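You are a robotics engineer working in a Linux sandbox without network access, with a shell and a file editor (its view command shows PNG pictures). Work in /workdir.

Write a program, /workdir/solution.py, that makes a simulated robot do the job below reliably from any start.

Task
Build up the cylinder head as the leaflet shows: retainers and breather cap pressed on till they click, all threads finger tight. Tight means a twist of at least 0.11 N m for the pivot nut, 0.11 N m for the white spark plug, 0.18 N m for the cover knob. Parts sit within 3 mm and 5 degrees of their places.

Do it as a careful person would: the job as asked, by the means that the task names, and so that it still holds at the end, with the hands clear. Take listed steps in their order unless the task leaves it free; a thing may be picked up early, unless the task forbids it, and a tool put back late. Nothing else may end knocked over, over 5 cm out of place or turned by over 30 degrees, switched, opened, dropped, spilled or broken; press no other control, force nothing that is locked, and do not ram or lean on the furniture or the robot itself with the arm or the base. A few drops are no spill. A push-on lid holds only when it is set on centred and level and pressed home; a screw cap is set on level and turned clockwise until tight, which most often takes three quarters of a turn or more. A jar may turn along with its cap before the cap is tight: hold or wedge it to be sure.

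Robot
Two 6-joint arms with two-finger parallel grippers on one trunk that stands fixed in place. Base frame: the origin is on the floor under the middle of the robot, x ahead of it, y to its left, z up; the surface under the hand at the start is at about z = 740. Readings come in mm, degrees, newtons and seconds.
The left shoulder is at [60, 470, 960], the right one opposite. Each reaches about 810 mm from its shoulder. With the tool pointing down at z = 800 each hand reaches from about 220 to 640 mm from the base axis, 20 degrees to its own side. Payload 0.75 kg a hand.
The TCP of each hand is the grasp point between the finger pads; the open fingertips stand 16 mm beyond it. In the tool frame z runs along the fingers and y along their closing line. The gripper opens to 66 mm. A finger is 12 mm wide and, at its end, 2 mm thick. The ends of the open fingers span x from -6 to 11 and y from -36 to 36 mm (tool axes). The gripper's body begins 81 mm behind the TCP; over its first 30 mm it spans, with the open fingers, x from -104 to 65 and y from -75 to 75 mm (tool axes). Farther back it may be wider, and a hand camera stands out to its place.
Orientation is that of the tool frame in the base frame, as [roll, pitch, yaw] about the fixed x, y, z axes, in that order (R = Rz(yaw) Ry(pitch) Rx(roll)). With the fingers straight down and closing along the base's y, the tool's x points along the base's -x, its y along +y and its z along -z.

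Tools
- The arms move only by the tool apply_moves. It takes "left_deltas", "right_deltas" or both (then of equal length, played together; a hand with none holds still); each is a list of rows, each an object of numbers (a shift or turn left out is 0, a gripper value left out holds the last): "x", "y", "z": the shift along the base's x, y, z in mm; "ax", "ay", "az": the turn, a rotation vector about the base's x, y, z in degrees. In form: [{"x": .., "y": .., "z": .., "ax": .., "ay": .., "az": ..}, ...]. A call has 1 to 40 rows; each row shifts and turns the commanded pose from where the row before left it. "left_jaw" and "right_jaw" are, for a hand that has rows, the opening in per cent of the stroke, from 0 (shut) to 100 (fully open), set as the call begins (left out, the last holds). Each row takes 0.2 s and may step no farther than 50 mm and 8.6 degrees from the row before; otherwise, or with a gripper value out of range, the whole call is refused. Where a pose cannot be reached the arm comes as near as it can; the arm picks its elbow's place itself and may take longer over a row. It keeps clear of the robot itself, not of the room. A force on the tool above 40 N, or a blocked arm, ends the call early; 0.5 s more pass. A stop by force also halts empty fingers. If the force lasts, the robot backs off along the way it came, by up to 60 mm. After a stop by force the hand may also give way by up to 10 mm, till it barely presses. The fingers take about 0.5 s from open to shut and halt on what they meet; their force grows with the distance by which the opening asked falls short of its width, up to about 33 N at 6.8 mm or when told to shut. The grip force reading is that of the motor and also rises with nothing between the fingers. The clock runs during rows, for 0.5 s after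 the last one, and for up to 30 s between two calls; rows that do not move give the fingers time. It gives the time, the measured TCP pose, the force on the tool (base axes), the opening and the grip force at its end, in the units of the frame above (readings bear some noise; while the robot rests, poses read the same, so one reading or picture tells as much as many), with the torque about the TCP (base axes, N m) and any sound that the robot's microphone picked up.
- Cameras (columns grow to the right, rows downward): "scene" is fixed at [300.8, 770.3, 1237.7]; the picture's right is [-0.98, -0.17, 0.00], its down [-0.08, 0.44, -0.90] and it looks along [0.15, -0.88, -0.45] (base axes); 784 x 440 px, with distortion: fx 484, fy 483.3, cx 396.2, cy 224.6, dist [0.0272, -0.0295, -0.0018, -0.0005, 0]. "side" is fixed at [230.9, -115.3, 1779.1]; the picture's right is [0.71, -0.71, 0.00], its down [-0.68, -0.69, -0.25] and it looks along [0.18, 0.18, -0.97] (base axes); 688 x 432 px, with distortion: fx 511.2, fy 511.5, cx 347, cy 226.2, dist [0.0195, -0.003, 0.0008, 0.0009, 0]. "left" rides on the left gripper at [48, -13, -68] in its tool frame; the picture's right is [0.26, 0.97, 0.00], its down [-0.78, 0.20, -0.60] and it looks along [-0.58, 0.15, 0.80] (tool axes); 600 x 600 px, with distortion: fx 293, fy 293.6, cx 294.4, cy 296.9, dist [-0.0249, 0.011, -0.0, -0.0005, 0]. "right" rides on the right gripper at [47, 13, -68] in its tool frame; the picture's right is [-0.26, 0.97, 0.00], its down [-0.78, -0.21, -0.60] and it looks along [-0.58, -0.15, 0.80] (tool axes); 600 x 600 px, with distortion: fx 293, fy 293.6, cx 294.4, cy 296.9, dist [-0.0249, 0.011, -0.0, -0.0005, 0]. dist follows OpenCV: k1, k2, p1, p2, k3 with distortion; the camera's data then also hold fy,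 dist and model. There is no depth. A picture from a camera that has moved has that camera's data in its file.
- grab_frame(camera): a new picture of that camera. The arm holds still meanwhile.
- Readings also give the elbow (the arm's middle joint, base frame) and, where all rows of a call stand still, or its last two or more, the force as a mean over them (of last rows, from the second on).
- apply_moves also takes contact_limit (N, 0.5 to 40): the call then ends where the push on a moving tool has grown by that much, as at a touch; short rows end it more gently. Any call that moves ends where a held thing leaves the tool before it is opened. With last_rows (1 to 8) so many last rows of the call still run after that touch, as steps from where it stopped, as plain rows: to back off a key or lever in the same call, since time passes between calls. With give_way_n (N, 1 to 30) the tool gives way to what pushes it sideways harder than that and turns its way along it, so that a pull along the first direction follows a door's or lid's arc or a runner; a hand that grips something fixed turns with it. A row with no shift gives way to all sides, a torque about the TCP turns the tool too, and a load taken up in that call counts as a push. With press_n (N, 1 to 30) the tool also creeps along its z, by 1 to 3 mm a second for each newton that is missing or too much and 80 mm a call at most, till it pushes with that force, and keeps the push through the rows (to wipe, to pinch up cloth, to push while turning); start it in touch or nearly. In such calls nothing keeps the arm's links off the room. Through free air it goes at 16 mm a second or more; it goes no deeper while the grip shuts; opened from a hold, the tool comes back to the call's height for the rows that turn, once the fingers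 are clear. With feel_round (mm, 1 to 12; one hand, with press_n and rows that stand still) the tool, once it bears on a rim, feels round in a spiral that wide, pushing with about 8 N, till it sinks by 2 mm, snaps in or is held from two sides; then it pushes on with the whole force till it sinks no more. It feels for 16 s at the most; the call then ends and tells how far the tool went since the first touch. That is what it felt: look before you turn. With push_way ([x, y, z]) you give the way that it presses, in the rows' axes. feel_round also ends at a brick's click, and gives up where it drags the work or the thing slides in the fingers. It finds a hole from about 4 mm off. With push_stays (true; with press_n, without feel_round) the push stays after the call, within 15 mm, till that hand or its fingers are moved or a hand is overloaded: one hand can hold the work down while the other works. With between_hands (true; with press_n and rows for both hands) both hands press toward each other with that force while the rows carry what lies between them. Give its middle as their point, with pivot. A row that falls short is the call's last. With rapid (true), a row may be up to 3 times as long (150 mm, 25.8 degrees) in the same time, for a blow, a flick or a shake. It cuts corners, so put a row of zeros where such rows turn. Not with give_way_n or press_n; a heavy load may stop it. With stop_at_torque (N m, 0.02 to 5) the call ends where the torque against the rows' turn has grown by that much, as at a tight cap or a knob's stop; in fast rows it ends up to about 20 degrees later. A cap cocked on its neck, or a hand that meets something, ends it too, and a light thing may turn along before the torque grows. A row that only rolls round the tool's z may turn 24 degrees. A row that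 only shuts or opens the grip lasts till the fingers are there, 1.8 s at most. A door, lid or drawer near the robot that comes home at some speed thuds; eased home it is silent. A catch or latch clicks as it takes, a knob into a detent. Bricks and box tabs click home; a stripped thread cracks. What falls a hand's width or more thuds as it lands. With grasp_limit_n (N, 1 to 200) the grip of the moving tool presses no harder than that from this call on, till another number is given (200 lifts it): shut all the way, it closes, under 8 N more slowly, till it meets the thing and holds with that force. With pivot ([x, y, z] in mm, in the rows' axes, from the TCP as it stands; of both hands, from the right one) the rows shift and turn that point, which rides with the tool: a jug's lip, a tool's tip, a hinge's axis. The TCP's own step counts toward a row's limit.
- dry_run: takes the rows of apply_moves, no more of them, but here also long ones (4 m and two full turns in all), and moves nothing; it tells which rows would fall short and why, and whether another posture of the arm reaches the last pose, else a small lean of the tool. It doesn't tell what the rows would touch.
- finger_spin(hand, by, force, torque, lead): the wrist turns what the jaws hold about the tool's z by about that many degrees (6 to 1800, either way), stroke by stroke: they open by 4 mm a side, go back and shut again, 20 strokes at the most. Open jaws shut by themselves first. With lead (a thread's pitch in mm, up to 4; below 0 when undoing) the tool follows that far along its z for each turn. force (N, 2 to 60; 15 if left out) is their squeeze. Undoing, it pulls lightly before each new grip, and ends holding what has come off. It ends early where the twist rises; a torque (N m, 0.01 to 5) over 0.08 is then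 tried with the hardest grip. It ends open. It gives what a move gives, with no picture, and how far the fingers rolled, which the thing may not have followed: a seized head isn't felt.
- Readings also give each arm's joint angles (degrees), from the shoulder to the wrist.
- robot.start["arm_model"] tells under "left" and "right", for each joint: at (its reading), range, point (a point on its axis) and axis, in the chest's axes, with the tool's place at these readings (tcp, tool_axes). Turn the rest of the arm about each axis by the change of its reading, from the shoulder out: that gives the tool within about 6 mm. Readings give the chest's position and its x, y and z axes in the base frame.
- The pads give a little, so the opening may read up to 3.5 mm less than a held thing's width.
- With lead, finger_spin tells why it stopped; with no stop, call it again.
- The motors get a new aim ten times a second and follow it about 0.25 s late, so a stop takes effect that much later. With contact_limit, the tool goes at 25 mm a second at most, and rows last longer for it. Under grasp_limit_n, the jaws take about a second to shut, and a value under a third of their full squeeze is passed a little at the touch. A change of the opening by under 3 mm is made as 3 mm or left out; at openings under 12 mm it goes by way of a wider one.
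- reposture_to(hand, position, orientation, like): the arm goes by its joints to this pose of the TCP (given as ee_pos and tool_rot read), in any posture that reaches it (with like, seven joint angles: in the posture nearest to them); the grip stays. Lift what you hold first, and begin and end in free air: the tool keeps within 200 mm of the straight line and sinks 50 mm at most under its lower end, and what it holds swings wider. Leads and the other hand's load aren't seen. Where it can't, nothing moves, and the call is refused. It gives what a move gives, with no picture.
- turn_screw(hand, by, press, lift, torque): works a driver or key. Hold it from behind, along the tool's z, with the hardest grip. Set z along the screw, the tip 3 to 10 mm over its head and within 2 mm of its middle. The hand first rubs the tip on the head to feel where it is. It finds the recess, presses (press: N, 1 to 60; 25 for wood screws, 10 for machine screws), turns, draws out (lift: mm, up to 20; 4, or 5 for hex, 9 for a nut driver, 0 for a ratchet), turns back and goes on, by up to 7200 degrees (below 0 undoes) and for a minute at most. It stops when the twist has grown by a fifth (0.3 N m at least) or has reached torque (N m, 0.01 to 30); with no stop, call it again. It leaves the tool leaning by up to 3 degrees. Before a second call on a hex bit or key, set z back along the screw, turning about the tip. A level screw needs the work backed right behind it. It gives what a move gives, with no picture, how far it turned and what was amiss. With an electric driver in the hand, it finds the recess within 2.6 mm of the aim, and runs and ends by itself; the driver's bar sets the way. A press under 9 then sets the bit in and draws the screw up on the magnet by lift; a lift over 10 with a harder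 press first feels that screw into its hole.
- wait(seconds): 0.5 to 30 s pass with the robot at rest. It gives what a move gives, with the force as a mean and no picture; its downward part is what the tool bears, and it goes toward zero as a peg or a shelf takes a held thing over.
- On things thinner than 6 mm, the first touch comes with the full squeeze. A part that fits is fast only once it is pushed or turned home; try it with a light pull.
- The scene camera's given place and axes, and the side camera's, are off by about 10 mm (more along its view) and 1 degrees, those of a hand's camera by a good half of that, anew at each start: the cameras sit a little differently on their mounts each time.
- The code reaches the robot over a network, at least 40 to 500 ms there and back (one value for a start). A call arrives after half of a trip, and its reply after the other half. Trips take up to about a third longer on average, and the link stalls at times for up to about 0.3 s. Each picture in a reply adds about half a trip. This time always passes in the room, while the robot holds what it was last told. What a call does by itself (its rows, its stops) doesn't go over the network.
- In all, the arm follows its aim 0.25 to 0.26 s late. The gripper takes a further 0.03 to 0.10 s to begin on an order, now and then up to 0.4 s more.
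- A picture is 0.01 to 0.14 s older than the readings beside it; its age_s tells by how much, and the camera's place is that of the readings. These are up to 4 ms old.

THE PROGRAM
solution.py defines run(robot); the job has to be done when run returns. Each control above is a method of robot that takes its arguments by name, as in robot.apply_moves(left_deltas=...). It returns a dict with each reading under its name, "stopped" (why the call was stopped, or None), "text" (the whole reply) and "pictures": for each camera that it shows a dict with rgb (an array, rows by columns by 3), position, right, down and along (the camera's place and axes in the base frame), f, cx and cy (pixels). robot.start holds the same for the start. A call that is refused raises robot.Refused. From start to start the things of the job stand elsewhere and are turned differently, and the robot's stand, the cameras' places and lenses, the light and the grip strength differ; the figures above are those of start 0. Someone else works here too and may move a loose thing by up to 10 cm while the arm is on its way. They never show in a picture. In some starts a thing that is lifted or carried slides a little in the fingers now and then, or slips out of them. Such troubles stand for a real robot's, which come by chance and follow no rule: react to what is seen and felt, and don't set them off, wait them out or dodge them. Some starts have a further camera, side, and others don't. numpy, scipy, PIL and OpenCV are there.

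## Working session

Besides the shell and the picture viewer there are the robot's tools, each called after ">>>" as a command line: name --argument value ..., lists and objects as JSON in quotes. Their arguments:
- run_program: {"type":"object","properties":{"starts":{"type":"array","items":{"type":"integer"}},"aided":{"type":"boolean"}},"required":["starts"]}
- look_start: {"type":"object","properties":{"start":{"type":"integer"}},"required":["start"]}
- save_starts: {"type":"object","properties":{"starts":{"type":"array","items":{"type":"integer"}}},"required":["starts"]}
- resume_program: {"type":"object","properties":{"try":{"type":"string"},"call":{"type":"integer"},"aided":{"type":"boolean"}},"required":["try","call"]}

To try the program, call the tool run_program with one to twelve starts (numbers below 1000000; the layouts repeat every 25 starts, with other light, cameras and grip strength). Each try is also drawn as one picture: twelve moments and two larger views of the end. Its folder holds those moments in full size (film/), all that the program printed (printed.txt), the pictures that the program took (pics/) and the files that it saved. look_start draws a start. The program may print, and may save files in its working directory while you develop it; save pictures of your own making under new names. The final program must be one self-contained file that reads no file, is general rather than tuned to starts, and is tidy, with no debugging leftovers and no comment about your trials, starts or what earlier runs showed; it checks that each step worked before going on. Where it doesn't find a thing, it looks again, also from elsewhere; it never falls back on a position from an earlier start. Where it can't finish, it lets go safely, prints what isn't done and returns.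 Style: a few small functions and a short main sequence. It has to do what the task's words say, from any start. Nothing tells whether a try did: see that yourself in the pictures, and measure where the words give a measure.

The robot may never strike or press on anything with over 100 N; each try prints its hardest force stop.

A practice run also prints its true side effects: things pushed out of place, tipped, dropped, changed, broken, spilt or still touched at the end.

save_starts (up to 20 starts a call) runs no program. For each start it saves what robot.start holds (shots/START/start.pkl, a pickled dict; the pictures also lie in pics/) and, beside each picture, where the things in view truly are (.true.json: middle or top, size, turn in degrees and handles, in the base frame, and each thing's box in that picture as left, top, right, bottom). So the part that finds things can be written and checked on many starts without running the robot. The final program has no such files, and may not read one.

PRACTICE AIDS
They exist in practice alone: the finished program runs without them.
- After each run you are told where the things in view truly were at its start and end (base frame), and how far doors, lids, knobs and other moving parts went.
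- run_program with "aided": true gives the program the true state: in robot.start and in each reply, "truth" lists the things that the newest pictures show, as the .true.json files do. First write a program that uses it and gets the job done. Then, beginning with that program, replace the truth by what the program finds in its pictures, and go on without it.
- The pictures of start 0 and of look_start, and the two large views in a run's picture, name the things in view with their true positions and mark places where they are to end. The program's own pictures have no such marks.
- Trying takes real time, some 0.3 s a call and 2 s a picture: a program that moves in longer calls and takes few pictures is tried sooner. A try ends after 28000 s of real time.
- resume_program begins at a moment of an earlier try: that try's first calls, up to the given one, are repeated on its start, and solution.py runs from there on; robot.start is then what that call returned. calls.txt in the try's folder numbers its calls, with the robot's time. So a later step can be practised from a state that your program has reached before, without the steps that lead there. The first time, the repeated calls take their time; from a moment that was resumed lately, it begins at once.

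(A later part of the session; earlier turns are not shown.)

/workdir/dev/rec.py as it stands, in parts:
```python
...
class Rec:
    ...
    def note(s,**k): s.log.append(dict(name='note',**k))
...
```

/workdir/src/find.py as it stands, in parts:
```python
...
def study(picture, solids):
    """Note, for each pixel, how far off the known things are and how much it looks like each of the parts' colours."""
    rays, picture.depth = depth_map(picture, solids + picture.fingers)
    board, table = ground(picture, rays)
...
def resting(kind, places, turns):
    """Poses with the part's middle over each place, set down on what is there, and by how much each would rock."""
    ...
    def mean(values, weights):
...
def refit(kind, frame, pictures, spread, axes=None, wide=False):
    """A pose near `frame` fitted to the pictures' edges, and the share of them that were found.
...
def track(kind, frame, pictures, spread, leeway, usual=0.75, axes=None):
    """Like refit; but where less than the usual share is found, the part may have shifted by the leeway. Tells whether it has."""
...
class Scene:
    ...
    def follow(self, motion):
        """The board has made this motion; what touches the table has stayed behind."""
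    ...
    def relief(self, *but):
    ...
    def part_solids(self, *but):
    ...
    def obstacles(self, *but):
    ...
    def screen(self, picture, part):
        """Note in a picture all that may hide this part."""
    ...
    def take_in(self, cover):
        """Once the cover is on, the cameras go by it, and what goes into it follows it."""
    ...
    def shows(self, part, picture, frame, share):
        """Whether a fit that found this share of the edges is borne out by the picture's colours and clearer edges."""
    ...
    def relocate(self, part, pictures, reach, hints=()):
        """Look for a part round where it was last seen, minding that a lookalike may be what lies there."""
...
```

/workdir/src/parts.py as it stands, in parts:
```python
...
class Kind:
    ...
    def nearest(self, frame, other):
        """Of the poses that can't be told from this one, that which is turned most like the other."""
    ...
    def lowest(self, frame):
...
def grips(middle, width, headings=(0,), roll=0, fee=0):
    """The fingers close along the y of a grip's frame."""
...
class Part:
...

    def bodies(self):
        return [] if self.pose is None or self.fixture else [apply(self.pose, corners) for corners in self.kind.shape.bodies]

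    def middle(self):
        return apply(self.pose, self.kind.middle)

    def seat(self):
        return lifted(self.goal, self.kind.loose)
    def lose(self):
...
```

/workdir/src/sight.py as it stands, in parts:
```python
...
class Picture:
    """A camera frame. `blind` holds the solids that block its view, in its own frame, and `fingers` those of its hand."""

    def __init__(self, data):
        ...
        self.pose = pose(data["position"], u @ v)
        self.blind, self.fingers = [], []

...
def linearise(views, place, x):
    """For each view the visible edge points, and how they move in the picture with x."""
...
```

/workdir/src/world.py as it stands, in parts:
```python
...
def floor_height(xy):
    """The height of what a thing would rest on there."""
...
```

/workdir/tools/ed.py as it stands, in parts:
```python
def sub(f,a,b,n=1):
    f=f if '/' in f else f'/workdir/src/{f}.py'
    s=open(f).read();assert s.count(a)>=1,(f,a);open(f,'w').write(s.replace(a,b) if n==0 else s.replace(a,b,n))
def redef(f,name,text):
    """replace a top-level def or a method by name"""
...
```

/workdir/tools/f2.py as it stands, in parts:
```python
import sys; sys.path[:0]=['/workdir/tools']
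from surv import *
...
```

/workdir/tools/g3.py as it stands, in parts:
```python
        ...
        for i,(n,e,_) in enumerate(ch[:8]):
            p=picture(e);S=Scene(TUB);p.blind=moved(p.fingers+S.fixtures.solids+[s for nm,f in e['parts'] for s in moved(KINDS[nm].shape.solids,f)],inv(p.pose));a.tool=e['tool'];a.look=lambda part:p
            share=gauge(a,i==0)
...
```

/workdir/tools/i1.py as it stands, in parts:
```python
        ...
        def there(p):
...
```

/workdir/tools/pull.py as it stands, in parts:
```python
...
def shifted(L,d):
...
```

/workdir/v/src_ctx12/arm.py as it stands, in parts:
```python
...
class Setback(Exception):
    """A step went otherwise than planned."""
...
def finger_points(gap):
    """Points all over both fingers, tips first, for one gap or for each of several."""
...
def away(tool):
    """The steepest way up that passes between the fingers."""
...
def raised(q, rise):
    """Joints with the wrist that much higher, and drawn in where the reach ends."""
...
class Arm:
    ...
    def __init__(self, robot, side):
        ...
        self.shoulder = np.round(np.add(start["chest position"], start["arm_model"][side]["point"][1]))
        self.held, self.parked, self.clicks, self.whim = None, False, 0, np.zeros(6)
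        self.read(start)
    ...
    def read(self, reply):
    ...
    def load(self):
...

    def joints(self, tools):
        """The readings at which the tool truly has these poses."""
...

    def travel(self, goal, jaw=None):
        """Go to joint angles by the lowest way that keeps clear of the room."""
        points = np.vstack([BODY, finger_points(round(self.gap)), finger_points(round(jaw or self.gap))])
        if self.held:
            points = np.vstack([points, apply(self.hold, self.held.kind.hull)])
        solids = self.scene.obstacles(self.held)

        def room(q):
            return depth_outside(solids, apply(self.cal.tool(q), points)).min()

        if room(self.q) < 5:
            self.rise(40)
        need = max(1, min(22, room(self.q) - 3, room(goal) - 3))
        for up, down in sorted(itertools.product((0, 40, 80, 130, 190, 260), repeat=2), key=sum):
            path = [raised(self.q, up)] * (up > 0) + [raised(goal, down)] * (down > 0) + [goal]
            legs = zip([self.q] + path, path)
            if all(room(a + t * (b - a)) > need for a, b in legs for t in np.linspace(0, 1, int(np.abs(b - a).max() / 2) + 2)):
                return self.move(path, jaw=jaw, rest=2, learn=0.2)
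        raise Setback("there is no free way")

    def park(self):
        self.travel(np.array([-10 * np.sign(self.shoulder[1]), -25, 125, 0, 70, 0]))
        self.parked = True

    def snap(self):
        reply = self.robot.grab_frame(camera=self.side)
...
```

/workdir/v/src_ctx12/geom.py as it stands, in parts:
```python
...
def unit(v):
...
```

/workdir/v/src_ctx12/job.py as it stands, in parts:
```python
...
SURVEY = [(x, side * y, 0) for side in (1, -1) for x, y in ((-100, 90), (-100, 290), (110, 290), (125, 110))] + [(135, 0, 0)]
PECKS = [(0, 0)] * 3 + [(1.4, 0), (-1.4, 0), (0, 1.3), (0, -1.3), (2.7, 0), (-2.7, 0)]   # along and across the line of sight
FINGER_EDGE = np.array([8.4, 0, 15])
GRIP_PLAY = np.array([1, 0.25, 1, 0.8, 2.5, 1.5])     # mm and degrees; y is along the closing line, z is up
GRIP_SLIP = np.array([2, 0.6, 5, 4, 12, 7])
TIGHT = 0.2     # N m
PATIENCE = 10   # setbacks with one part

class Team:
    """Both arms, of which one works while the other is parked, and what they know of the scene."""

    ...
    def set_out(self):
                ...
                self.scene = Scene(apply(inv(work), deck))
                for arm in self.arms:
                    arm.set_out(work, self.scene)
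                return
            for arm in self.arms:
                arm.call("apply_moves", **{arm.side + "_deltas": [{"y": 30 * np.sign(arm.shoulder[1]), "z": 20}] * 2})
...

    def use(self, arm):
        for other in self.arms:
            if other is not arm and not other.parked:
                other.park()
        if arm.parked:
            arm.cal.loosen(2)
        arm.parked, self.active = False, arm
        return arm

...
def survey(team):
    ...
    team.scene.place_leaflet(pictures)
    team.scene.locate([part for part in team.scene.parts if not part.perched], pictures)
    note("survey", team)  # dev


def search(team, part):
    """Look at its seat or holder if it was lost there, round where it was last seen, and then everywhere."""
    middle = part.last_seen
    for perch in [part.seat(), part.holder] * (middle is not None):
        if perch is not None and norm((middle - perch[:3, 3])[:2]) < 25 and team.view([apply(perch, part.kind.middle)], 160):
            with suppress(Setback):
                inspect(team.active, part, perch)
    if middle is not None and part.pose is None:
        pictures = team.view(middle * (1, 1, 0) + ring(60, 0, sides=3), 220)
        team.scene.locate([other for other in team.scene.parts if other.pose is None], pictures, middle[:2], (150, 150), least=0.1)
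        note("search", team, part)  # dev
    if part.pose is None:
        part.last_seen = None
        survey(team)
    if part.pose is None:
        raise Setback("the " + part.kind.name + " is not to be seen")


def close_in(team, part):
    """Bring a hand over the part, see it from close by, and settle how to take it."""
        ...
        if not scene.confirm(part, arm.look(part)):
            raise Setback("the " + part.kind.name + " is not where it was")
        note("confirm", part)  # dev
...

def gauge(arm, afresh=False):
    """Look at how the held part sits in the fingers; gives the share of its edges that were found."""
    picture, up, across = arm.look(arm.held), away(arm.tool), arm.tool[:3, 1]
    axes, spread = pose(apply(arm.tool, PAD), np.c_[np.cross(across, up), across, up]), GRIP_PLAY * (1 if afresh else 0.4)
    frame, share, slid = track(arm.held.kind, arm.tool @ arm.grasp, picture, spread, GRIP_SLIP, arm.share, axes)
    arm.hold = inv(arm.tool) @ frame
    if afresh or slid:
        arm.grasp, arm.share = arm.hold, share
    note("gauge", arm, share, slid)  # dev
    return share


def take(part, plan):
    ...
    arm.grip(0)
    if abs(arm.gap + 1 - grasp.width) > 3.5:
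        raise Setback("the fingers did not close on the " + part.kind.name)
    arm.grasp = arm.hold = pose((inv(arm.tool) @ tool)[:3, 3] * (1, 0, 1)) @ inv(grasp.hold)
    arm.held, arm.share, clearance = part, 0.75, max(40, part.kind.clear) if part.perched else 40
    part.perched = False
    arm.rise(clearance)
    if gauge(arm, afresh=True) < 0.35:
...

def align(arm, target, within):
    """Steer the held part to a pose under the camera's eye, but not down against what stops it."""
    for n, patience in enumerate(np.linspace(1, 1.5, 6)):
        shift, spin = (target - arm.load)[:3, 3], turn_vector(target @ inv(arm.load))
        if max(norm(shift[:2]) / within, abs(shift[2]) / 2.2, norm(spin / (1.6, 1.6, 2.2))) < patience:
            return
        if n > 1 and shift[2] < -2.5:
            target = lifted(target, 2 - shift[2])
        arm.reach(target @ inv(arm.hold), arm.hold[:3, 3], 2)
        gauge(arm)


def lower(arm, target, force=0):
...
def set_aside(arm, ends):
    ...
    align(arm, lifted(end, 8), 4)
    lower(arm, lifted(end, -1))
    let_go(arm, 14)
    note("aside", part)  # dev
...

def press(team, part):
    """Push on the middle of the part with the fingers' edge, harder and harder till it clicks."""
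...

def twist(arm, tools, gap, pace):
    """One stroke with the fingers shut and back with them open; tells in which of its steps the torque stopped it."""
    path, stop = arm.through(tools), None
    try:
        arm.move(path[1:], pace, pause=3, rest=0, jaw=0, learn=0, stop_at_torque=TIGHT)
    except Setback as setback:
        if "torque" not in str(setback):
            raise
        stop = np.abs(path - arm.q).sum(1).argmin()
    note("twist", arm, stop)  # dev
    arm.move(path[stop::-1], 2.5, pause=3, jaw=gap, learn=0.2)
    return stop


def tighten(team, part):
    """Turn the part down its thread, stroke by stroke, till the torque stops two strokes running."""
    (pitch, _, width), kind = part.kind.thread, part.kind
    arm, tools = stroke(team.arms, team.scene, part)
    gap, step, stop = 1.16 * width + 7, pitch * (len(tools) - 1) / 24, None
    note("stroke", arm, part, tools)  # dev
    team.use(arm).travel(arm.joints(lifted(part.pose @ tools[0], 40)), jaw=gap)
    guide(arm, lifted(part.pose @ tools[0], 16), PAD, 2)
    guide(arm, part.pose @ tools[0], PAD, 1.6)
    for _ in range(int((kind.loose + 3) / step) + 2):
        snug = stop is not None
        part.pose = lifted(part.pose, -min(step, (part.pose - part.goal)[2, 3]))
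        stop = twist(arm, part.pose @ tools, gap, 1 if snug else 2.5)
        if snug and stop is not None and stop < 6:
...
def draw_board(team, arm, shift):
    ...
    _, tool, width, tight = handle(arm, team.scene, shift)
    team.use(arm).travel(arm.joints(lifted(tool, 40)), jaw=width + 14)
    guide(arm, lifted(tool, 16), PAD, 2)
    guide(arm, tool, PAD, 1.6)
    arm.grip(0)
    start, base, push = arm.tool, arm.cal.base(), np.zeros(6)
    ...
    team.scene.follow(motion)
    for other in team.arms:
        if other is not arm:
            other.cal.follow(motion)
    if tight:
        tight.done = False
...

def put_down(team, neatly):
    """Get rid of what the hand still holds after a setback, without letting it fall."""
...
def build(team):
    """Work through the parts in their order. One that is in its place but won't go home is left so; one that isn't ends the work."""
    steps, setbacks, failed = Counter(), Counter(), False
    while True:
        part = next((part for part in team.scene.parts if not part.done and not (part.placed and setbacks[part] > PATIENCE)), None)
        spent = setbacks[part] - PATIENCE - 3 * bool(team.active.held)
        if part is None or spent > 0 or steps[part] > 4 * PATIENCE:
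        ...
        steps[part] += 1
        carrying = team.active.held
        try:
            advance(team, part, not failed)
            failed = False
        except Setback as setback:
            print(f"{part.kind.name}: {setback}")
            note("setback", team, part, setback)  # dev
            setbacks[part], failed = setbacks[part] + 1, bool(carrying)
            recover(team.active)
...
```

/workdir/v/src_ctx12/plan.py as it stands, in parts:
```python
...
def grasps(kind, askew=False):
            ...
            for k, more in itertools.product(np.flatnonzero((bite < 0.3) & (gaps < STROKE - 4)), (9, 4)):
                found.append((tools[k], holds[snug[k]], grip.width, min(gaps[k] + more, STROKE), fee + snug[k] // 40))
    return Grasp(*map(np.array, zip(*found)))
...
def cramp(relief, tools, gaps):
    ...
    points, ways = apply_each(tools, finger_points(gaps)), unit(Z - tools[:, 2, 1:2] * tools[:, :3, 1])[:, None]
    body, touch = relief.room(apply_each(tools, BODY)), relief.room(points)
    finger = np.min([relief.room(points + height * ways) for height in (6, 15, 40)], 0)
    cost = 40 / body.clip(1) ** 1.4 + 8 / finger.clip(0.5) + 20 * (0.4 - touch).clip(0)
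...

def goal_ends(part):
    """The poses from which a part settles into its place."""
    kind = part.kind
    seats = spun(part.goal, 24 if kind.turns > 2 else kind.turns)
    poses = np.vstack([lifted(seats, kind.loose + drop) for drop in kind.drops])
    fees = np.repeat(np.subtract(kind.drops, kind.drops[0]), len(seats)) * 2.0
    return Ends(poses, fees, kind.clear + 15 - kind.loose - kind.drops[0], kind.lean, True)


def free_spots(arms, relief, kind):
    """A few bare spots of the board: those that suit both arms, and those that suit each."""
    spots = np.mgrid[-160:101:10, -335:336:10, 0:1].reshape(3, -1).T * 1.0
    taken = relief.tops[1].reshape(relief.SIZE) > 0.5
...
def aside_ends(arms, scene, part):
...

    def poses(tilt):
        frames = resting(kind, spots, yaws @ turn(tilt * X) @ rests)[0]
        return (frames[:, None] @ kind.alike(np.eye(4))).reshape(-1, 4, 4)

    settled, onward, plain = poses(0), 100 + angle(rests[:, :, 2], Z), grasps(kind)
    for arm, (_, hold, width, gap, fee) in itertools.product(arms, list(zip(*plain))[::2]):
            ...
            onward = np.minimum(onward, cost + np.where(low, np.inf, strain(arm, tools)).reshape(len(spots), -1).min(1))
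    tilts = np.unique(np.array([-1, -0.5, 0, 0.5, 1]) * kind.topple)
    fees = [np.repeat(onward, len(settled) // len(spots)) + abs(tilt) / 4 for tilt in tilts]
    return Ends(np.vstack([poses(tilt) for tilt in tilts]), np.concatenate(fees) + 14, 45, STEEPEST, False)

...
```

```bash
cd /workdir && python3 - <<'E'
import sys; sys.path[:0]=['/workdir/tools']
from ed import *
redef('kin','learn','''
    def learn(self, picture, shape, frame_of, least=0):
        """Correct the state from a shape that stands at frame_of(state) before the camera.

        Gives the share of it that was found, or a half where too little of it is in view.
        """
        root = np.linalg.cholesky(self.spread + 1e-9 * np.eye(22))
        views, x, fits = [(picture, shape)], np.zeros(22), []

        def place(x):
            return [frame_of(self.state + root @ x)]

        found = list(linearise(views, place, x))
        if not found or len(found[0][1]) < 40:
            return 0.5
        doubt = np.median(norm(found[0][4], axis=(1, 2)))
        for attempt in range(4 if doubt > 10 else 1):
            if doubt > 4:
                x = search(views, place, x, np.geomspace(doubt, 3, int(doubt ** 0.4) + 7), attempt)
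            fits.append(fit(views, place, x, (7, 4, 2, 2)))
            if fits[-1][2] > max(least, 0.65):
                break
        x, information, share = max(fits, key=lambda result: result[2])
        if share > max(least, np.interp(doubt, (6, 15), (0.45, 0.62))):
            self.state, self.spread = self.state + root @ x, root @ inv(information) @ root.T
        return share
''')
# ---- arm
sub('arm','self.held, self.parked, self.clicks, self.whim = None, False, 0, np.zeros(6)','self.held, self.parked, self.clicks, self.whim, self.sight = None, False, 0, np.zeros(6), 1')
redef('arm','set_out','''
    def set_out(self, work, scene, mate):
        self.scene, self.mate, self.cal = scene, mate, Calibration(pose(-self.shoulder) @ work, self.mount)
        self.anchor()
''')
sub('arm','''    def joints(self, tools):''','''    def bodies(self):
        """The corners of the fingers, the pieces of the hand and the forearm."""
        tool, upper = self.tool, self.cal.base() @ pose(rotation=turn(self.q[0] * Z) @ turn((self.q[1] + BEND) * Y))
        forearm = np.vstack([post(38, -38, 38, sides=6) + end for end in (apply(upper, UPPER * Z), apply(tool, -HAND * Z))])
        return [apply(tool, corners) for corners in (*fingers(self.gap, 2.2, 0.5), *HOUSING.bodies)] + [forearm]

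    def joints(self, tools):''')
redef('arm','travel','''
    def travel(self, goal, jaw=None):
        """Go to joint angles by the lowest way that keeps clear of the room and of the other arm."""
        points = np.vstack([BODY, finger_points(round(self.gap)), finger_points(round(jaw or self.gap))])
        if self.held:
            points = np.vstack([points, apply(self.hold, self.held.kind.hull)])
        solids = self.scene.obstacles(self.held) + [faces(body) for body in self.mate.bodies()]

        def room(q):
            return depth_outside(solids, apply(self.cal.tool(q), points)).min()

        for caution in (1, 0.4, 0.1):
            if room(self.q) < 5 / caution:
                self.rise(40)
            need = caution * max(1, min(22, room(self.q) - 3, room(goal) - 3))
            for up, down in sorted(itertools.product((0, 40, 80, 130, 190, 260), repeat=2), key=sum):
                path = [raised(self.q, up)] * (up > 0) + [raised(goal, down)] * (down > 0) + [goal]
                legs = zip([self.q] + path, path)
                if all(room(a + t * (b - a)) > need for a, b in legs for t in np.linspace(1, 0, int(np.abs(b - a).max() / 2) + 2)):
                    return self.move(path, jaw=jaw, rest=2, learn=0.2)
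        raise Setback("there is no free way")
''')
redef('arm','look','''
    def orient(self, picture):
        """Correct the calibration from the fixtures in a picture; where they fit poorly, the board may have shifted."""
        def frame_of(state):
            return inv(self.cal.tool(self.q, state) @ self.cal.seat(state))

        loose = copy.copy(self.cal)
        self.cal.loosen(0.1)
        share = self.cal.learn(picture, self.scene.fixtures, frame_of)
        if share < np.clip(self.sight - 0.08, 0.5, 0.65):
            loose.loosen(8)
            if (other := loose.learn(picture, self.scene.fixtures, frame_of)) > max(0.62, share + 0.1):
                self.cal, share = loose, other
        self.sight = picture.share = share

    def frame(self, picture):
        """Note in a picture where the camera and the hands are."""
        if self.held:
            self.held.pose = self.load
        bodies = self.bodies()[:2] + ([] if self.mate.parked else self.mate.bodies())
        picture.pose, picture.hands = self.tool @ self.cal.seat(), [faces(body) for body in bodies]

    def look(self, part=None, fit_fingers=False):
        """A picture for seeing that part; its pose is fitted to the fixtures in it."""
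        picture = self.snap()
        if fit_fingers:
            self.cal.learn(picture, finger_outline(self.gap), lambda state: inv(self.cal.seat(state)), 0.82)
        self.frame(picture)
        picture.blind = moved(picture.hands + self.scene.part_solids(), inv(picture.pose))
        self.orient(picture)
        self.frame(picture)
        self.scene.screen(picture, part)
        note("look", self, picture, part)  # dev
        return picture

    def looks(self, part):
        """That picture, and the other hand's too if it is watching."""
        pictures = [arm.look(part) for arm in (self, self.mate) if not arm.parked]
        return pictures[:1] + [picture for picture in pictures[1:] if picture.share > 0.5]
''')
for f in ('sight','find'):
    s=open(f'/workdir/src/{f}.py').read().replace('picture.fingers','picture.hands').replace('self.fingers','self.hands').replace('and `fingers` those of its hand.','and `hands` those of the robot.')
    open(f'/workdir/src/{f}.py','w').write(s)
for f in ('over','surv'):
    s=open(f'/workdir/tools/{f}.py').read().replace('p.fingers','p.hands');open(f'/workdir/tools/{f}.py','w').write(s)
# ---- plan
sub('plan','fee + snug[k] // 40))','fee + (0, 3, 9)[snug[k] // 40]))')
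sub('plan','''    body, touch = relief.room(apply_each(tools, BODY)), relief.room(points)
''','''    body = np.minimum(relief.room(apply_each(tools, BODY)), relief.room(apply_each(tools, HOUSING.corners) + HOVER * ways))
    touch = relief.room(points)
''')
redef('plan','goal_ends','''
def goal_ends(part):
    """The poses from which a part settles into its place."""
    kind = part.kind
    poses, fees = spun(part.seat(), 24 if kind.turns > 2 else kind.turns), np.zeros(1)
    if kind is GASKET:      # no finger fits between it and the lip, so its far side is set down and the near one let fall
        slopes = (4.5, 6, 8, 11)
        tips = [pose(0.5 * way + Z) @ about(part.goal[:3, 3] - way * (44 + 10 * abs(way[0] * way[1])), slope * np.cross(way, Z))
                for slope in slopes for way in ring(1, 0, sides=8)]
        poses, fees = np.vstack([tip @ poses for tip in tips]), np.repeat(slopes, 16) * 3 - 13
    return Ends(poses, fees, kind.clear + 15 - kind.loose, kind.lean, True)
''')
sub('plan','''    def poses(tilt):
        frames = resting(kind, spots, yaws @ turn(tilt * X) @ rests)[0]''','''    def poses(tilt):
        frames = resting(kind, spots, yaws @ turn(tilt) @ rests)[0]''')
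sub('plan','settled, onward, plain = poses(0),','settled, onward, plain = poses(0 * X),')
sub('plan','''    tilts = np.unique(np.array([-1, -0.5, 0, 0.5, 1]) * kind.topple)
    fees = [np.repeat(onward, len(settled) // len(spots)) + abs(tilt) / 4 for tilt in tilts]
''','''    tilts = np.unique([share * kind.topple * axis for share in (-1, -0.5, 0, 0.5, 1) for axis in (X, 1.5 * Y * (kind is ROCKER))], axis=0)
    unsteady = np.where((rests == kind.rests[0]).all((1, 2)), 1 / 4, 5)
    fees = [np.repeat(onward + unsteady * norm(tilt), len(settled) // len(spots)) for tilt in tilts]
''')
redef('plan','vantage','''
def stations(arm, point, distances, leans, aside):
    """Poses of the tool that have a point in view, that far aside of the picture's middle; and where the camera then is from there."""
    spots = [apply(arm.mount, distance * unit((0, -aside, 1))) * (1, 0, 1) for distance in distances]
    tools = np.vstack([leaning(spun(pose(point)), lean, spot) for spot in spots for lean in leans])
    return tools, apply_each(tools, arm.mount[None, :3, 3])[:, 0] - point


def screened(solids, point, eyes):
    return np.any([behind(solid, point, eyes) for solid in solids], 0)


def vantage(arms, scene, point, distance, side=None):
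    """An arm and a pose from which its camera has a good view of a point, past the fingers, and from that side if one is given."""
    tools, sights = stations(arms[0], point, [distance], (0, 12, 24, 36), 0.36)
    fees = 20 * screened(scene.obstacles(), point + 12 * Z, point + sights) + (0 if side is None else (angle(sights, side) / 12) ** 2)
    return approach(arms, scene.relief(), tools, STROKE, fees)


def outlook(arm, rest):
    """A pose from which the idle arm sees the other's load come down to its rest: from another side, and well clear of it."""
    worker, part = arm.mate, arm.mate.held
    entry = lifted(rest, part.kind.ledge - part.kind.loose)
    point, hand = apply(entry, part.kind.middle), worker.bodies()
    tools, sights = stations(arm, point, (185, 230, 285), (12, 27, 42), 0.2)
    swept = [faces(np.vstack([body + (rest - worker.load)[:3, 3], body + 35 * Z])) for body in hand]
    clear = depth_outside(swept, apply_each(tools, np.vstack([BODY, finger_points(STROKE)]))).min(1) > 25
    clear &= angle(sights * (1, 1, 0), (arm.cal.base()[:3, 3] - point) * (1, 1, 0)) < 80
    screens = [faces(body + (entry - worker.load)[:3, 3]) for body in hand] + arm.scene.obstacles(part)
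    probes = apply(entry, part.kind.hull[::len(part.kind.hull) // 15])
    fees = 30 * np.mean([screened(screens, probe, point + sights) for probe in probes], 0) + norm(sights, axis=1) / 15
    fees += 14 * (unit(sights) @ unit((worker.tool @ worker.mount - worker.load)[:3, 3] - part.kind.middle)) ** 2 + 10 * unit(sights)[:, 2] ** 2
    _, k = cheapest(arm, arm.scene.relief(part), tools, STROKE, np.where(clear, fees, np.inf), lift=20, lean=70)
    return None if k is None else tools[k]
''')
E
cat > /tmp/newjob.py <<'E'
import sys; sys.path[:0]=['/workdir/tools']
from ed import *
sub('job','''PECKS = [(0, 0)] * 3 + [(1.4, 0), (-1.4, 0), (0, 1.3), (0, -1.3), (2.7, 0), (-2.7, 0)]   # along and across the line of sight''','PECKS = np.vstack([np.zeros((3, 3)), ring(1.1, 0, sides=4)])')
sub('job','GRIP_PLAY = np.array([1, 0.25, 1, 0.8, 2.5, 1.5]) ','GRIP_PLAY = np.array([1, 0.3, 1, 0.8, 2.5, 1.5])  ')
sub('job','of which one works while the other is parked, and','of which one works while the other watches or is parked, and')
sub('job','''                for arm in self.arms:
                    arm.set_out(work, self.scene)
                return
''','''                for arm, mate in (self.arms, self.arms[::-1]):
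                    arm.set_out(work, self.scene, mate)
                for arm in self.arms:
                    arm.look(fit_fingers=True)
                return
''')
redef('job','use','''
    def use(self, arm):
        if not arm.mate.parked:
            arm.mate.park()
        arm.wake()
        self.active = arm
        return arm
''')
sub('arm','''    def snap(self):''','''    def wake(self):
        self.cal.loosen(2 * self.parked)
        self.parked = False

    def snap(self):''')
redef('job','view','''
    def view(self, points, distance=270, sides=[None]):
        """Pictures of each point from each side."""
        found = [vantage(self.arms, self.scene, np.array(point, float), distance, side) for point in points for side in sides]
        pictures = []
        for arm, tool in sorted(found, key=lambda station: station[0] is not self.active):
            if arm:
                self.use(arm).travel(arm.joints(tool), jaw=STROKE)
                pictures.append(arm.look(fit_fingers=True))
        return [picture for picture in pictures if picture.share >= 0.5]

    def circle(self, point, distance):
        """Three slanting views of a point."""
        return self.view([point], distance, ring(0.8, 1, sides=3) @ turn(self.chance.uniform(0, 120) * Z))
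''')
sub('job','if not part.perched], pictures)\n    note("survey"','if not part.perched and not part.sure], pictures)\n    note("survey"')
redef('job','search','''
def search(team, part):
    """Look at its seat or holder if it was lost there, round where it was last seen, and then everywhere."""
    middle = part.last_seen
    for perch in [part.seat(), part.holder] * (middle is not None):
        if perch is not None and norm((middle - perch[:3, 3])[:2]) < 25 and (pictures := team.circle(apply(perch, part.kind.middle), 170)):
            with suppress(Setback):
                inspect(team.scene, part, perch, pictures)
    if middle is not None and part.pose is None:
        part.last_seen = middle
        team.scene.relocate(part, team.circle(np.r_[middle[:2], floor_height(middle)], 190), 150)
        part.sure = part.pose is not None and norm((part.middle() - middle)[:2]) < 60
        note("search", team, part)  # dev
    if part.pose is None:
        part.last_seen = None
        survey(team)
    if part.pose is None:
        raise Setback("the " + part.kind.name + " is not to be seen")
''')
sub('job','''            raise Setback("the " + part.kind.name + " is not where it was")''','''            raise Setback("the " + part.kind.name + " does not lie as was thought")''')
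redef('job','gauge','''
def gauge(arm, afresh=False):
    """Look at how the held part sits in the fingers; gives the share of its edges that were found."""
    pictures, up, across = arm.looks(arm.held), away(arm.tool), arm.tool[:3, 1]
    axes, afresh = pose(apply(arm.tool, PAD), np.c_[np.cross(across, up), across, up]), afresh or len(pictures) > 1
    frame, share, slid = track(arm.held.kind, arm.tool @ arm.grasp, pictures, GRIP_PLAY * (1 if afresh else 0.4), GRIP_SLIP, arm.share, axes)
    arm.hold = inv(arm.tool) @ frame
    if afresh or slid:
        arm.grasp, arm.share = arm.hold, share
    note("gauge", arm, share, slid, len(pictures))  # dev
    return share
''')
sub('job','''    if abs(arm.gap + 1 - grasp.width) > 3.5:
        raise''','''    if abs(arm.gap + 1 - grasp.width) > 3.5:
        part.sure = False
        raise''')
sub('job','''    arm.held, arm.share, clearance = part, 0.75, max(40, part.kind.clear) if part.perched else 40
    part.perched = False
''','''    arm.held, arm.share, arm.ends, arm.tries = part, 0.75, plan.ends, 0
    clearance, part.perched, part.sure = max(40, part.kind.clear * part.perched), False, False
''')
redef('job','align','''
def align(arm, target, within):
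    """Steer the held part to a pose, or to a little over it, under the cameras' eyes; but not down against what stops it."""
    for n, patience in enumerate(np.linspace(1, 1.5, 6)):
        above = (arm.load - target)[2, 3]
        aim = lifted(target, above * (-2 < above < (4.5 if n < 2 else 99)))
        shift, spin = (aim - arm.load)[:3, 3], turn_vector(aim @ inv(arm.load))
        if max(norm(shift) / within, norm(spin / (1.6, 1.6, 2.0))) < patience:
            return
        arm.reach(aim @ inv(arm.hold), arm.hold[:3, 3], 3)
        gauge(arm)
''')
redef('job','lower','''
def lower(arm, rest, height, force=0, point=np.zeros(3)):
    """Go down till the held part is that high over its rest, steering and pushing at a point of it; gives how high it then is."""
    kind, spot = arm.held.kind, apply(arm.hold, point)
    shift = np.r_[apply(rest - arm.load, point)[:2], kind.lowest(rest) + height - kind.lowest(arm.load)]
    arm.reach(pose(shift) @ arm.tool, spot, 2, pace=0.3, push=arm.lean_on(-force * Z, spot), learn=0)
    gauge(arm)
    note("lower", height, force, kind.lowest(arm.load) - kind.lowest(rest))  # dev
    return kind.lowest(arm.load) - kind.lowest(rest)
''')
sub('job','    lower(arm, lifted(end, -1))\n','    lower(arm, end, -1)\n')
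redef('job','enters','''
def enters(arm, rest, enough):
    """Lower the held part in stages, pushing a little where it sticks; tells whether it has entered and come that near to its rest."""
    kind, clicks, force, before = arm.held.kind, arm.clicks, 0, np.inf
    mouth = max(kind.ledge - kind.loose - 1.5, 1.2)
    height = lower(arm, rest, max(mouth - 3, -1.5))
    if kind is NUT:
        return norm((arm.load - rest)[:2, 3]) < 2 and bites(arm)
    while height > 1.2 and arm.clicks == clicks:
        force += 2.5 * (height > min(before - 1.5, mouth))
        if force > 8 or (height > mouth and norm((arm.load - rest)[:2, 3]) > 1.2):
            break
        before = height
        if height > mouth:
            height = lower(arm, rest, height - 1, force)
        else:
            height = lower(arm, rest, max(height - 18, 0), force, apply(inv(arm.hold), PAD) * Z)
    return arm.clicks > clicks or (height < min(mouth, enough) and norm((arm.load - rest)[:2, 3]) < 3)
''')
redef('job','insert','''
def watch(arm, rest):
    """Have the idle arm watch the other's load go in, where it can."""
    arm.mate.held.pose = arm.mate.load
    tool = outlook(arm, rest)
    note("watch", arm, tool, rest)  # dev
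    if tool is not None:
        arm.wake()
        arm.travel(arm.joints(tool), jaw=STROKE)


def insert(arm):
    """Bring the held part into its place; where it catches, lift it and try again, at last a little to one side."""
    kind, ends = arm.held.kind, arm.ends
    if kind is NUT:
        ends = ends._replace(fees=np.roll(strain(arm, ends.poses @ inv(arm.hold)), -3).clip(0, 60))    # room for its first turn
    rest, entry = best_end(arm, ends), kind.ledge - kind.loose + 3.5
    arm.travel(arm.joints(lifted(rest, ends.lift) @ inv(arm.hold)))
    watch(arm.mate, rest)
    arm.share = 1
    gauge(arm)
    if kind.clear > kind.ledge + 5:
        align(arm, lifted(rest, kind.clear - kind.loose), 1.8)
    for n, peck in enumerate(PECKS):
        align(arm, pose(peck) @ lifted(rest, entry), 0.7)
        if enters(arm, pose(peck) @ rest, 15 if kind.click or kind is ROD or n > 1 else 3.5):
            return
        note("caught", arm, arm.load[:3, 3])  # dev
        arm.rise(max(entry + 2 - (arm.load - rest)[2, 3], 1))
        gauge(arm, afresh=True)
    raise Setback("the " + kind.name + " does not go in")
''')
redef('job','inspect','''
def inspect(scene, part, expected, pictures):
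    """Check that a part that was let go sits where it should."""
    kind = part.kind
    frame, share, _ = track(kind, expected, pictures, (0.5, 0.5, 2, 1.5, 1.5, 2), (4, 4, 8, 8, 8, 10), 1)
    way = frame - kind.nearest(part.seat(), frame)
    heights, yaw = apply(way, kind.hull)[:, 2], norm(way[:2, 0]) * (kind.turns < 3)
    part.pose, part.perched = frame, True
    seen = any(scene.shows(part, picture, frame, share) for picture in pictures)
    part.placed = seen and norm(way[:2, 3]) < 2.6 and np.abs(heights).max() < (kind.ledge - 1.5 if kind.click else 3.2) and yaw < 0.07
    note("inspect", part, share)  # dev
    if not seen:
        part.lose()
    if not part.placed:
        raise Setback("the " + kind.name + " does not sit right")
    if kind.turns > 2:
        part.pose = pose(part.seat()[:3, 3] + way[2, 3] * Z * bool(kind.click), turn(bearing(frame[:, 0]) * Z))
    part.done = not kind.thread and not kind.click
    if kind is COVER:
        scene.take_in(part)
''')
redef('job','carry','''
def leave(arm):
    """Let the held part go in its place, and check on it."""
    part, yaw = arm.held, bearing(arm.load[:, 0])
    let_go(arm, 6)
    inspect(arm.scene, part, pose(part.seat()[:3, 3], turn(yaw * Z)), arm.looks(part))
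    part.done |= bool(part.kind.click) and arm.clicks > arm.clicks_before


def regain(arm):
    """After a setback, see what has become of the held part; tells whether it is still to be carried."""
    part = arm.held
    arm.grip(0)
    part.pose = arm.load
    way = (part.pose - part.seat())[:3, 3]
    if arm.gap < 2.5:
        arm.held = None
        part.lose()
    elif norm(way) < 3:
        leave(arm)
    else:
        if norm(way[:2]) < 15:
            arm.rise(max(part.kind.clear + 5 - way[2], 1))
        arm.share = 1
        gauge(arm, afresh=True)
    return arm.held is not None


def deliver(team, part):
    """Bring the held part to where it is meant to go; if that fails time and again, set it down on the board."""
    arm = team.active
    arm.tries += 1
    if arm.tries > 1 and not regain(arm):
        return
    team.use(arm)
    if arm.tries > 2 + (part.kind is ROD):
        set_aside(arm, plain_ends(arm, team.scene) if arm.tries > 4 else aside_ends([arm], team.scene, part))
    elif arm.ends.final:
        insert(arm)
        leave(arm)
    else:
        set_aside(arm, arm.ends)
''')
sub('job','arm.held, arm.share, arm.ends, arm.tries = part, 0.75, plan.ends, 0','arm.held, arm.share, arm.ends, arm.tries, arm.clicks = part, 0.75, plan.ends, 0, 0')
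sub('job','arm.clicks > arm.clicks_before','arm.clicks > 0')
sub('job','kind, clicks, force, before = arm.held.kind, arm.clicks, 0, np.inf','kind, force, before = arm.held.kind, 0, np.inf')
sub('job','while height > 1.2 and arm.clicks == clicks:','while height > 1.2 and arm.clicks < 1:')
sub('job','return arm.clicks > clicks or (height','return arm.clicks > 0 or (height')
sub('job','''def press(team, part):''','''def straddle(team, arm, tool, gap, within=1.6):
    """Bring the open fingers down to a pose."""
    team.use(arm).travel(arm.joints(lifted(tool, 40)), jaw=gap)
    guide(arm, lifted(tool, 16), PAD, 2)
    guide(arm, tool, PAD, within)


def press(team, part):''')
redef('job','twist','''
def twist(arm, tools, gap, pace):
    """One stroke with the fingers shut and back with them open; tells in which of its steps it was stopped, if in any."""
    path, stop = arm.through(tools), None
    try:
        arm.move(path[1:], pace, pause=3, rest=0, jaw=0, learn=0, stop_at_torque=TIGHT)
    except Setback as setback:
        if "torque" not in str(setback) and "held thing" not in str(setback):
            raise
        stop = np.abs(path - arm.q).sum(1).argmin()
    note("twist", arm, stop)  # dev
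    arm.move(path[stop::-1], 2.5, pause=3, jaw=gap, learn=0.2)
    return stop


def straighten(team, rocker):
    """Square a rocker arm up by shutting the fingers on one of its ends."""
    tools = np.array([leaning(rocker.goal @ grip.frame, lean) for grip in ROCKER.grips[4:] for lean in range(-45, 46, 9)])
    arm, tool = approach(team.arms, team.scene.relief(rocker), tools, 23)
    if arm:
        straddle(team, arm, tool, 23, 0.5)
        arm.grip(0)
        arm.grip(23)
        arm.rise(40)
        rocker.pose, share = refit(ROCKER, rocker.goal, [arm.look(rocker)], ROCKER_PLAY)
        note("straight", rocker, bearing(rocker.pose[:, 0]), share)  # dev
''')
sub('job','TIGHT = 0.2 ','ROCKER_PLAY = (0.4, 0.4, 0.4, 0.7, 0.7, 3)\nTIGHT = 0.2 ')
redef('job','tighten','''
def run_down(arm, part, tools, gap, rocker):
    """Turn the part stroke by stroke till the torque stops two strokes running; but break off if the rocker under it has crept round."""
    step, stop = part.kind.thread[0] * (len(tools) - 1) / 24, None
    for _ in range(int(((part.pose - part.goal)[2, 3] + 3) / step) + 3):
        snug = stop is not None
        stop = twist(arm, lifted(part.pose, -min(step, (part.pose - part.goal)[2, 3])) @ tools, gap, 1 if snug else 2.5)
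        part.pose = lifted(part.pose, -min(step * (1 if stop is None else stop / len(tools)), (part.pose - part.goal)[2, 3]))
        if snug and stop is not None and stop < 6:
            break
        arm.cal.loosen(0.3)
        picture = arm.look(rocker)
        if rocker:
            rocker.pose, share = refit(ROCKER, rocker.pose, [picture], ROCKER_PLAY)
            note("rocker", rocker, bearing(rocker.pose[:, 0]), share)  # dev
            if stop is None and 0.2 < (part.pose - part.goal)[2, 3] < 2.2 and share > 0.55 and abs(bearing(rocker.pose[:, 0]) - 0.5) > 2.8:
                return False
    with suppress(Setback):
        arm.move(arm.through(part.pose @ tools[1:4]), pause=3, jaw=0, learn=0)    # a stop springs back a little
    note("snug", arm, part)  # dev
    return True


def tighten(team, part):
    """Turn the part down its thread till it is tight, and see that it has come down."""
    kind, scene = part.kind, team.scene
    (arm, tools), gap = stroke(team.arms, scene, part), 1.16 * kind.thread[2] + 7
    rocker = scene.parts[scene.parts.index(part) - 2] if kind is NUT else None
    note("stroke", arm, part, tools)  # dev
    straddle(team, arm, part.pose @ tools[0], gap)
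    tight = run_down(arm, part, tools, gap, rocker)
    arm.grip(gap)
    arm.rise(40)
    if not tight:
        return straighten(team, rocker)
    frame, share = refit(kind, part.pose, [arm.look(part)], (0.3, 0.3, 2.5, 0.5, 0.5, 20))
    part.done = (frame - part.goal)[2, 3] < 2.5
    note("tight", arm, part, frame, share)  # dev
    if not part.done:
        part.pose, part.placed = frame, (frame - part.goal)[2, 3] < 0.8 * kind.loose
        raise Setback("the " + kind.name + " does not run down its thread")
''')
sub('job','''    team.use(arm).travel(arm.joints(lifted(tool, 40)), jaw=width + 14)
    guide(arm, lifted(tool, 16), PAD, 2)
    guide(arm, tool, PAD, 1.6)
''','''    straddle(team, arm, tool, width + 14)
''')
sub('job','''    for other in team.arms:
        if other is not arm:
            other.cal.follow(motion)
''','''    arm.mate.cal.follow(motion)
''')
redef('job','put_down','')
redef('job','advance','''
def advance(team, part):
    """Take the next step with a part, from whatever state it is in."""
    if team.active.held:
        deliver(team, part)
    elif part.pose is None:
        search(team, part)
    elif make_room(team, [part]):
        return
    elif not part.placed:
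        take(part, close_in(team, part))
    elif part.kind.click:
        press(team, part)
    else:
        tighten(team, part)
''')
sub('job','steps, setbacks, failed = Counter(), Counter(), False','steps, setbacks = Counter(), Counter()')
sub('job','''        carrying = team.active.held
        try:
            advance(team, part, not failed)
            failed = False
''','''        try:
            advance(team, part)
''')
sub('job','setbacks[part], failed = setbacks[part] + 1, bool(carrying)','setbacks[part] += 1')
sub('job','spent = setbacks[part] - PATIENCE - 3 * bool(team.active.held)','spent = setbacks[part] - PATIENCE - 5 * bool(team.active.held)')
sub('job','PATIENCE = 10 ','PATIENCE = 14 ')
E
python3 /tmp/newjob.py && cat v/fall13.txt v/fa.txt v/fb.txt
```

```text
0 plug 0.13?6.8/101:90 | knob 0.31?3.1/84:81 24s
1 arm 0.66?2.9/17:0/y-1 | nut 0.28?1.7/33:43 24s
2  24s
3  26s
4 plug 0.07?12.7/89:90 26s
5  25s
6  25s
7  24s
8 arm 0.48?1.5/166:0/y-1 23s
9 arm 0.56?3.8/167:0/y10 22s
13 arm 0.65?1.6/178:0/y-0 23s
15 arm 0.54?2.0/178:0/y-0 23s
16 arm 0.58?2.2/173:0/y-2 24s
17 knob 0.24?18.8/91:92 | cap 0.16?6.2/98:90 23s
18 arm 0.61?1.7/176:0/y-0 24s
19 arm 0.63?2.8/178:0/y1 26s
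20 plug NONE 25s
21 arm 0.50?3.5/171:0/y5 25s
22  25s
23 arm 0.68?2.1/174:0/y1 22s
```

```bash
cd /workdir; ls; wc -l src/*.py dev/*.py; cat v/fall13.txt | head -60; cat v/fa.txt v/fb.txt; ps aux | grep python | head
```

```text
dev
pics
runs
shots
solution.py
src
start0
tools
v
   290 src/arm.py
   427 src/find.py
   182 src/geom.py
   542 src/job.py
   115 src/kin.py
   148 src/parts.py
   307 src/plan.py
   152 src/sight.py
    94 src/world.py
    92 dev/base.py
     1 dev/config.py
   119 dev/edge.py
    50 dev/exp1.py
   101 dev/harness.py
   123 dev/phys.py
    12 dev/rec.py
  2755 total
0 plug 0.13?6.8/101:90 | knob 0.31?3.1/84:81 24s
1 arm 0.66?2.9/17:0/y-1 | nut 0.28?1.7/33:43 24s
2  24s
3  26s
4 plug 0.07?12.7/89:90 26s
5  25s
6  25s
7  24s
8 arm 0.48?1.5/166:0/y-1 23s
9 arm 0.56?3.8/167:0/y10 22s
10 arm 0.52?2.1/177:0/y-2 | knob 0.32XX(194,-38) 22s
11  22s
13 arm 0.65?1.6/178:0/y-0 23s
15 arm 0.54?2.0/178:0/y-0 23s
16 arm 0.58?2.2/173:0/y-2 24s
17 knob 0.24?18.8/91:92 | cap 0.16?6.2/98:90 23s
18 arm 0.61?1.7/176:0/y-0 24s
19 arm 0.63?2.8/178:0/y1 26s
20 plug NONE 25s
21 arm 0.50?3.5/171:0/y5 25s
22  25s
23 arm 0.68?2.1/174:0/y1 22s
24 arm 0.68?3.2/178:0/y-0 | arm 0.34?2.0/167:0/y0 | nut 0.26?3.2/0:90 24s
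0 plug 0.13?6.8/101:90 | knob 0.31?3.1/84:81 24s
1 arm 0.66?2.9/17:0/y-1 | nut 0.28?1.7/33:43 24s
2  24s
3  26s
4 plug 0.07?12.7/89:90 26s
5  25s
6  25s
7  24s
8 arm 0.48?1.5/166:0/y-1 23s
9 arm 0.56?3.8/167:0/y10 22s
10 arm 0.52?2.1/177:0/y-2 | knob 0.32XX(194,-38) 22s
11  22s
13 arm 0.65?1.6/178:0/y-0 23s
15 arm 0.54?2.0/178:0/y-0 23s
16 arm 0.58?2.2/173:0/y-2 24s
17 knob 0.24?18.8/91:92 | cap 0.16?6.2/98:90 23s
18 arm 0.61?1.7/176:0/y-0 24s
19 arm 0.63?2.8/178:0/y1 26s
20 plug NONE 25s
21 arm 0.50?3.5/171:0/y5 25s
22  25s
23 arm 0.68?2.1/174:0/y1 22s
24 arm 0.68?3.2/178:0/y-0 | arm 0.34?2.0/167:0/y0 | nut 0.26?3.2/0:90 24s
agent    10171  0.0  0.0   4320  2668 ?        S    06:57   0:00 grep python
```

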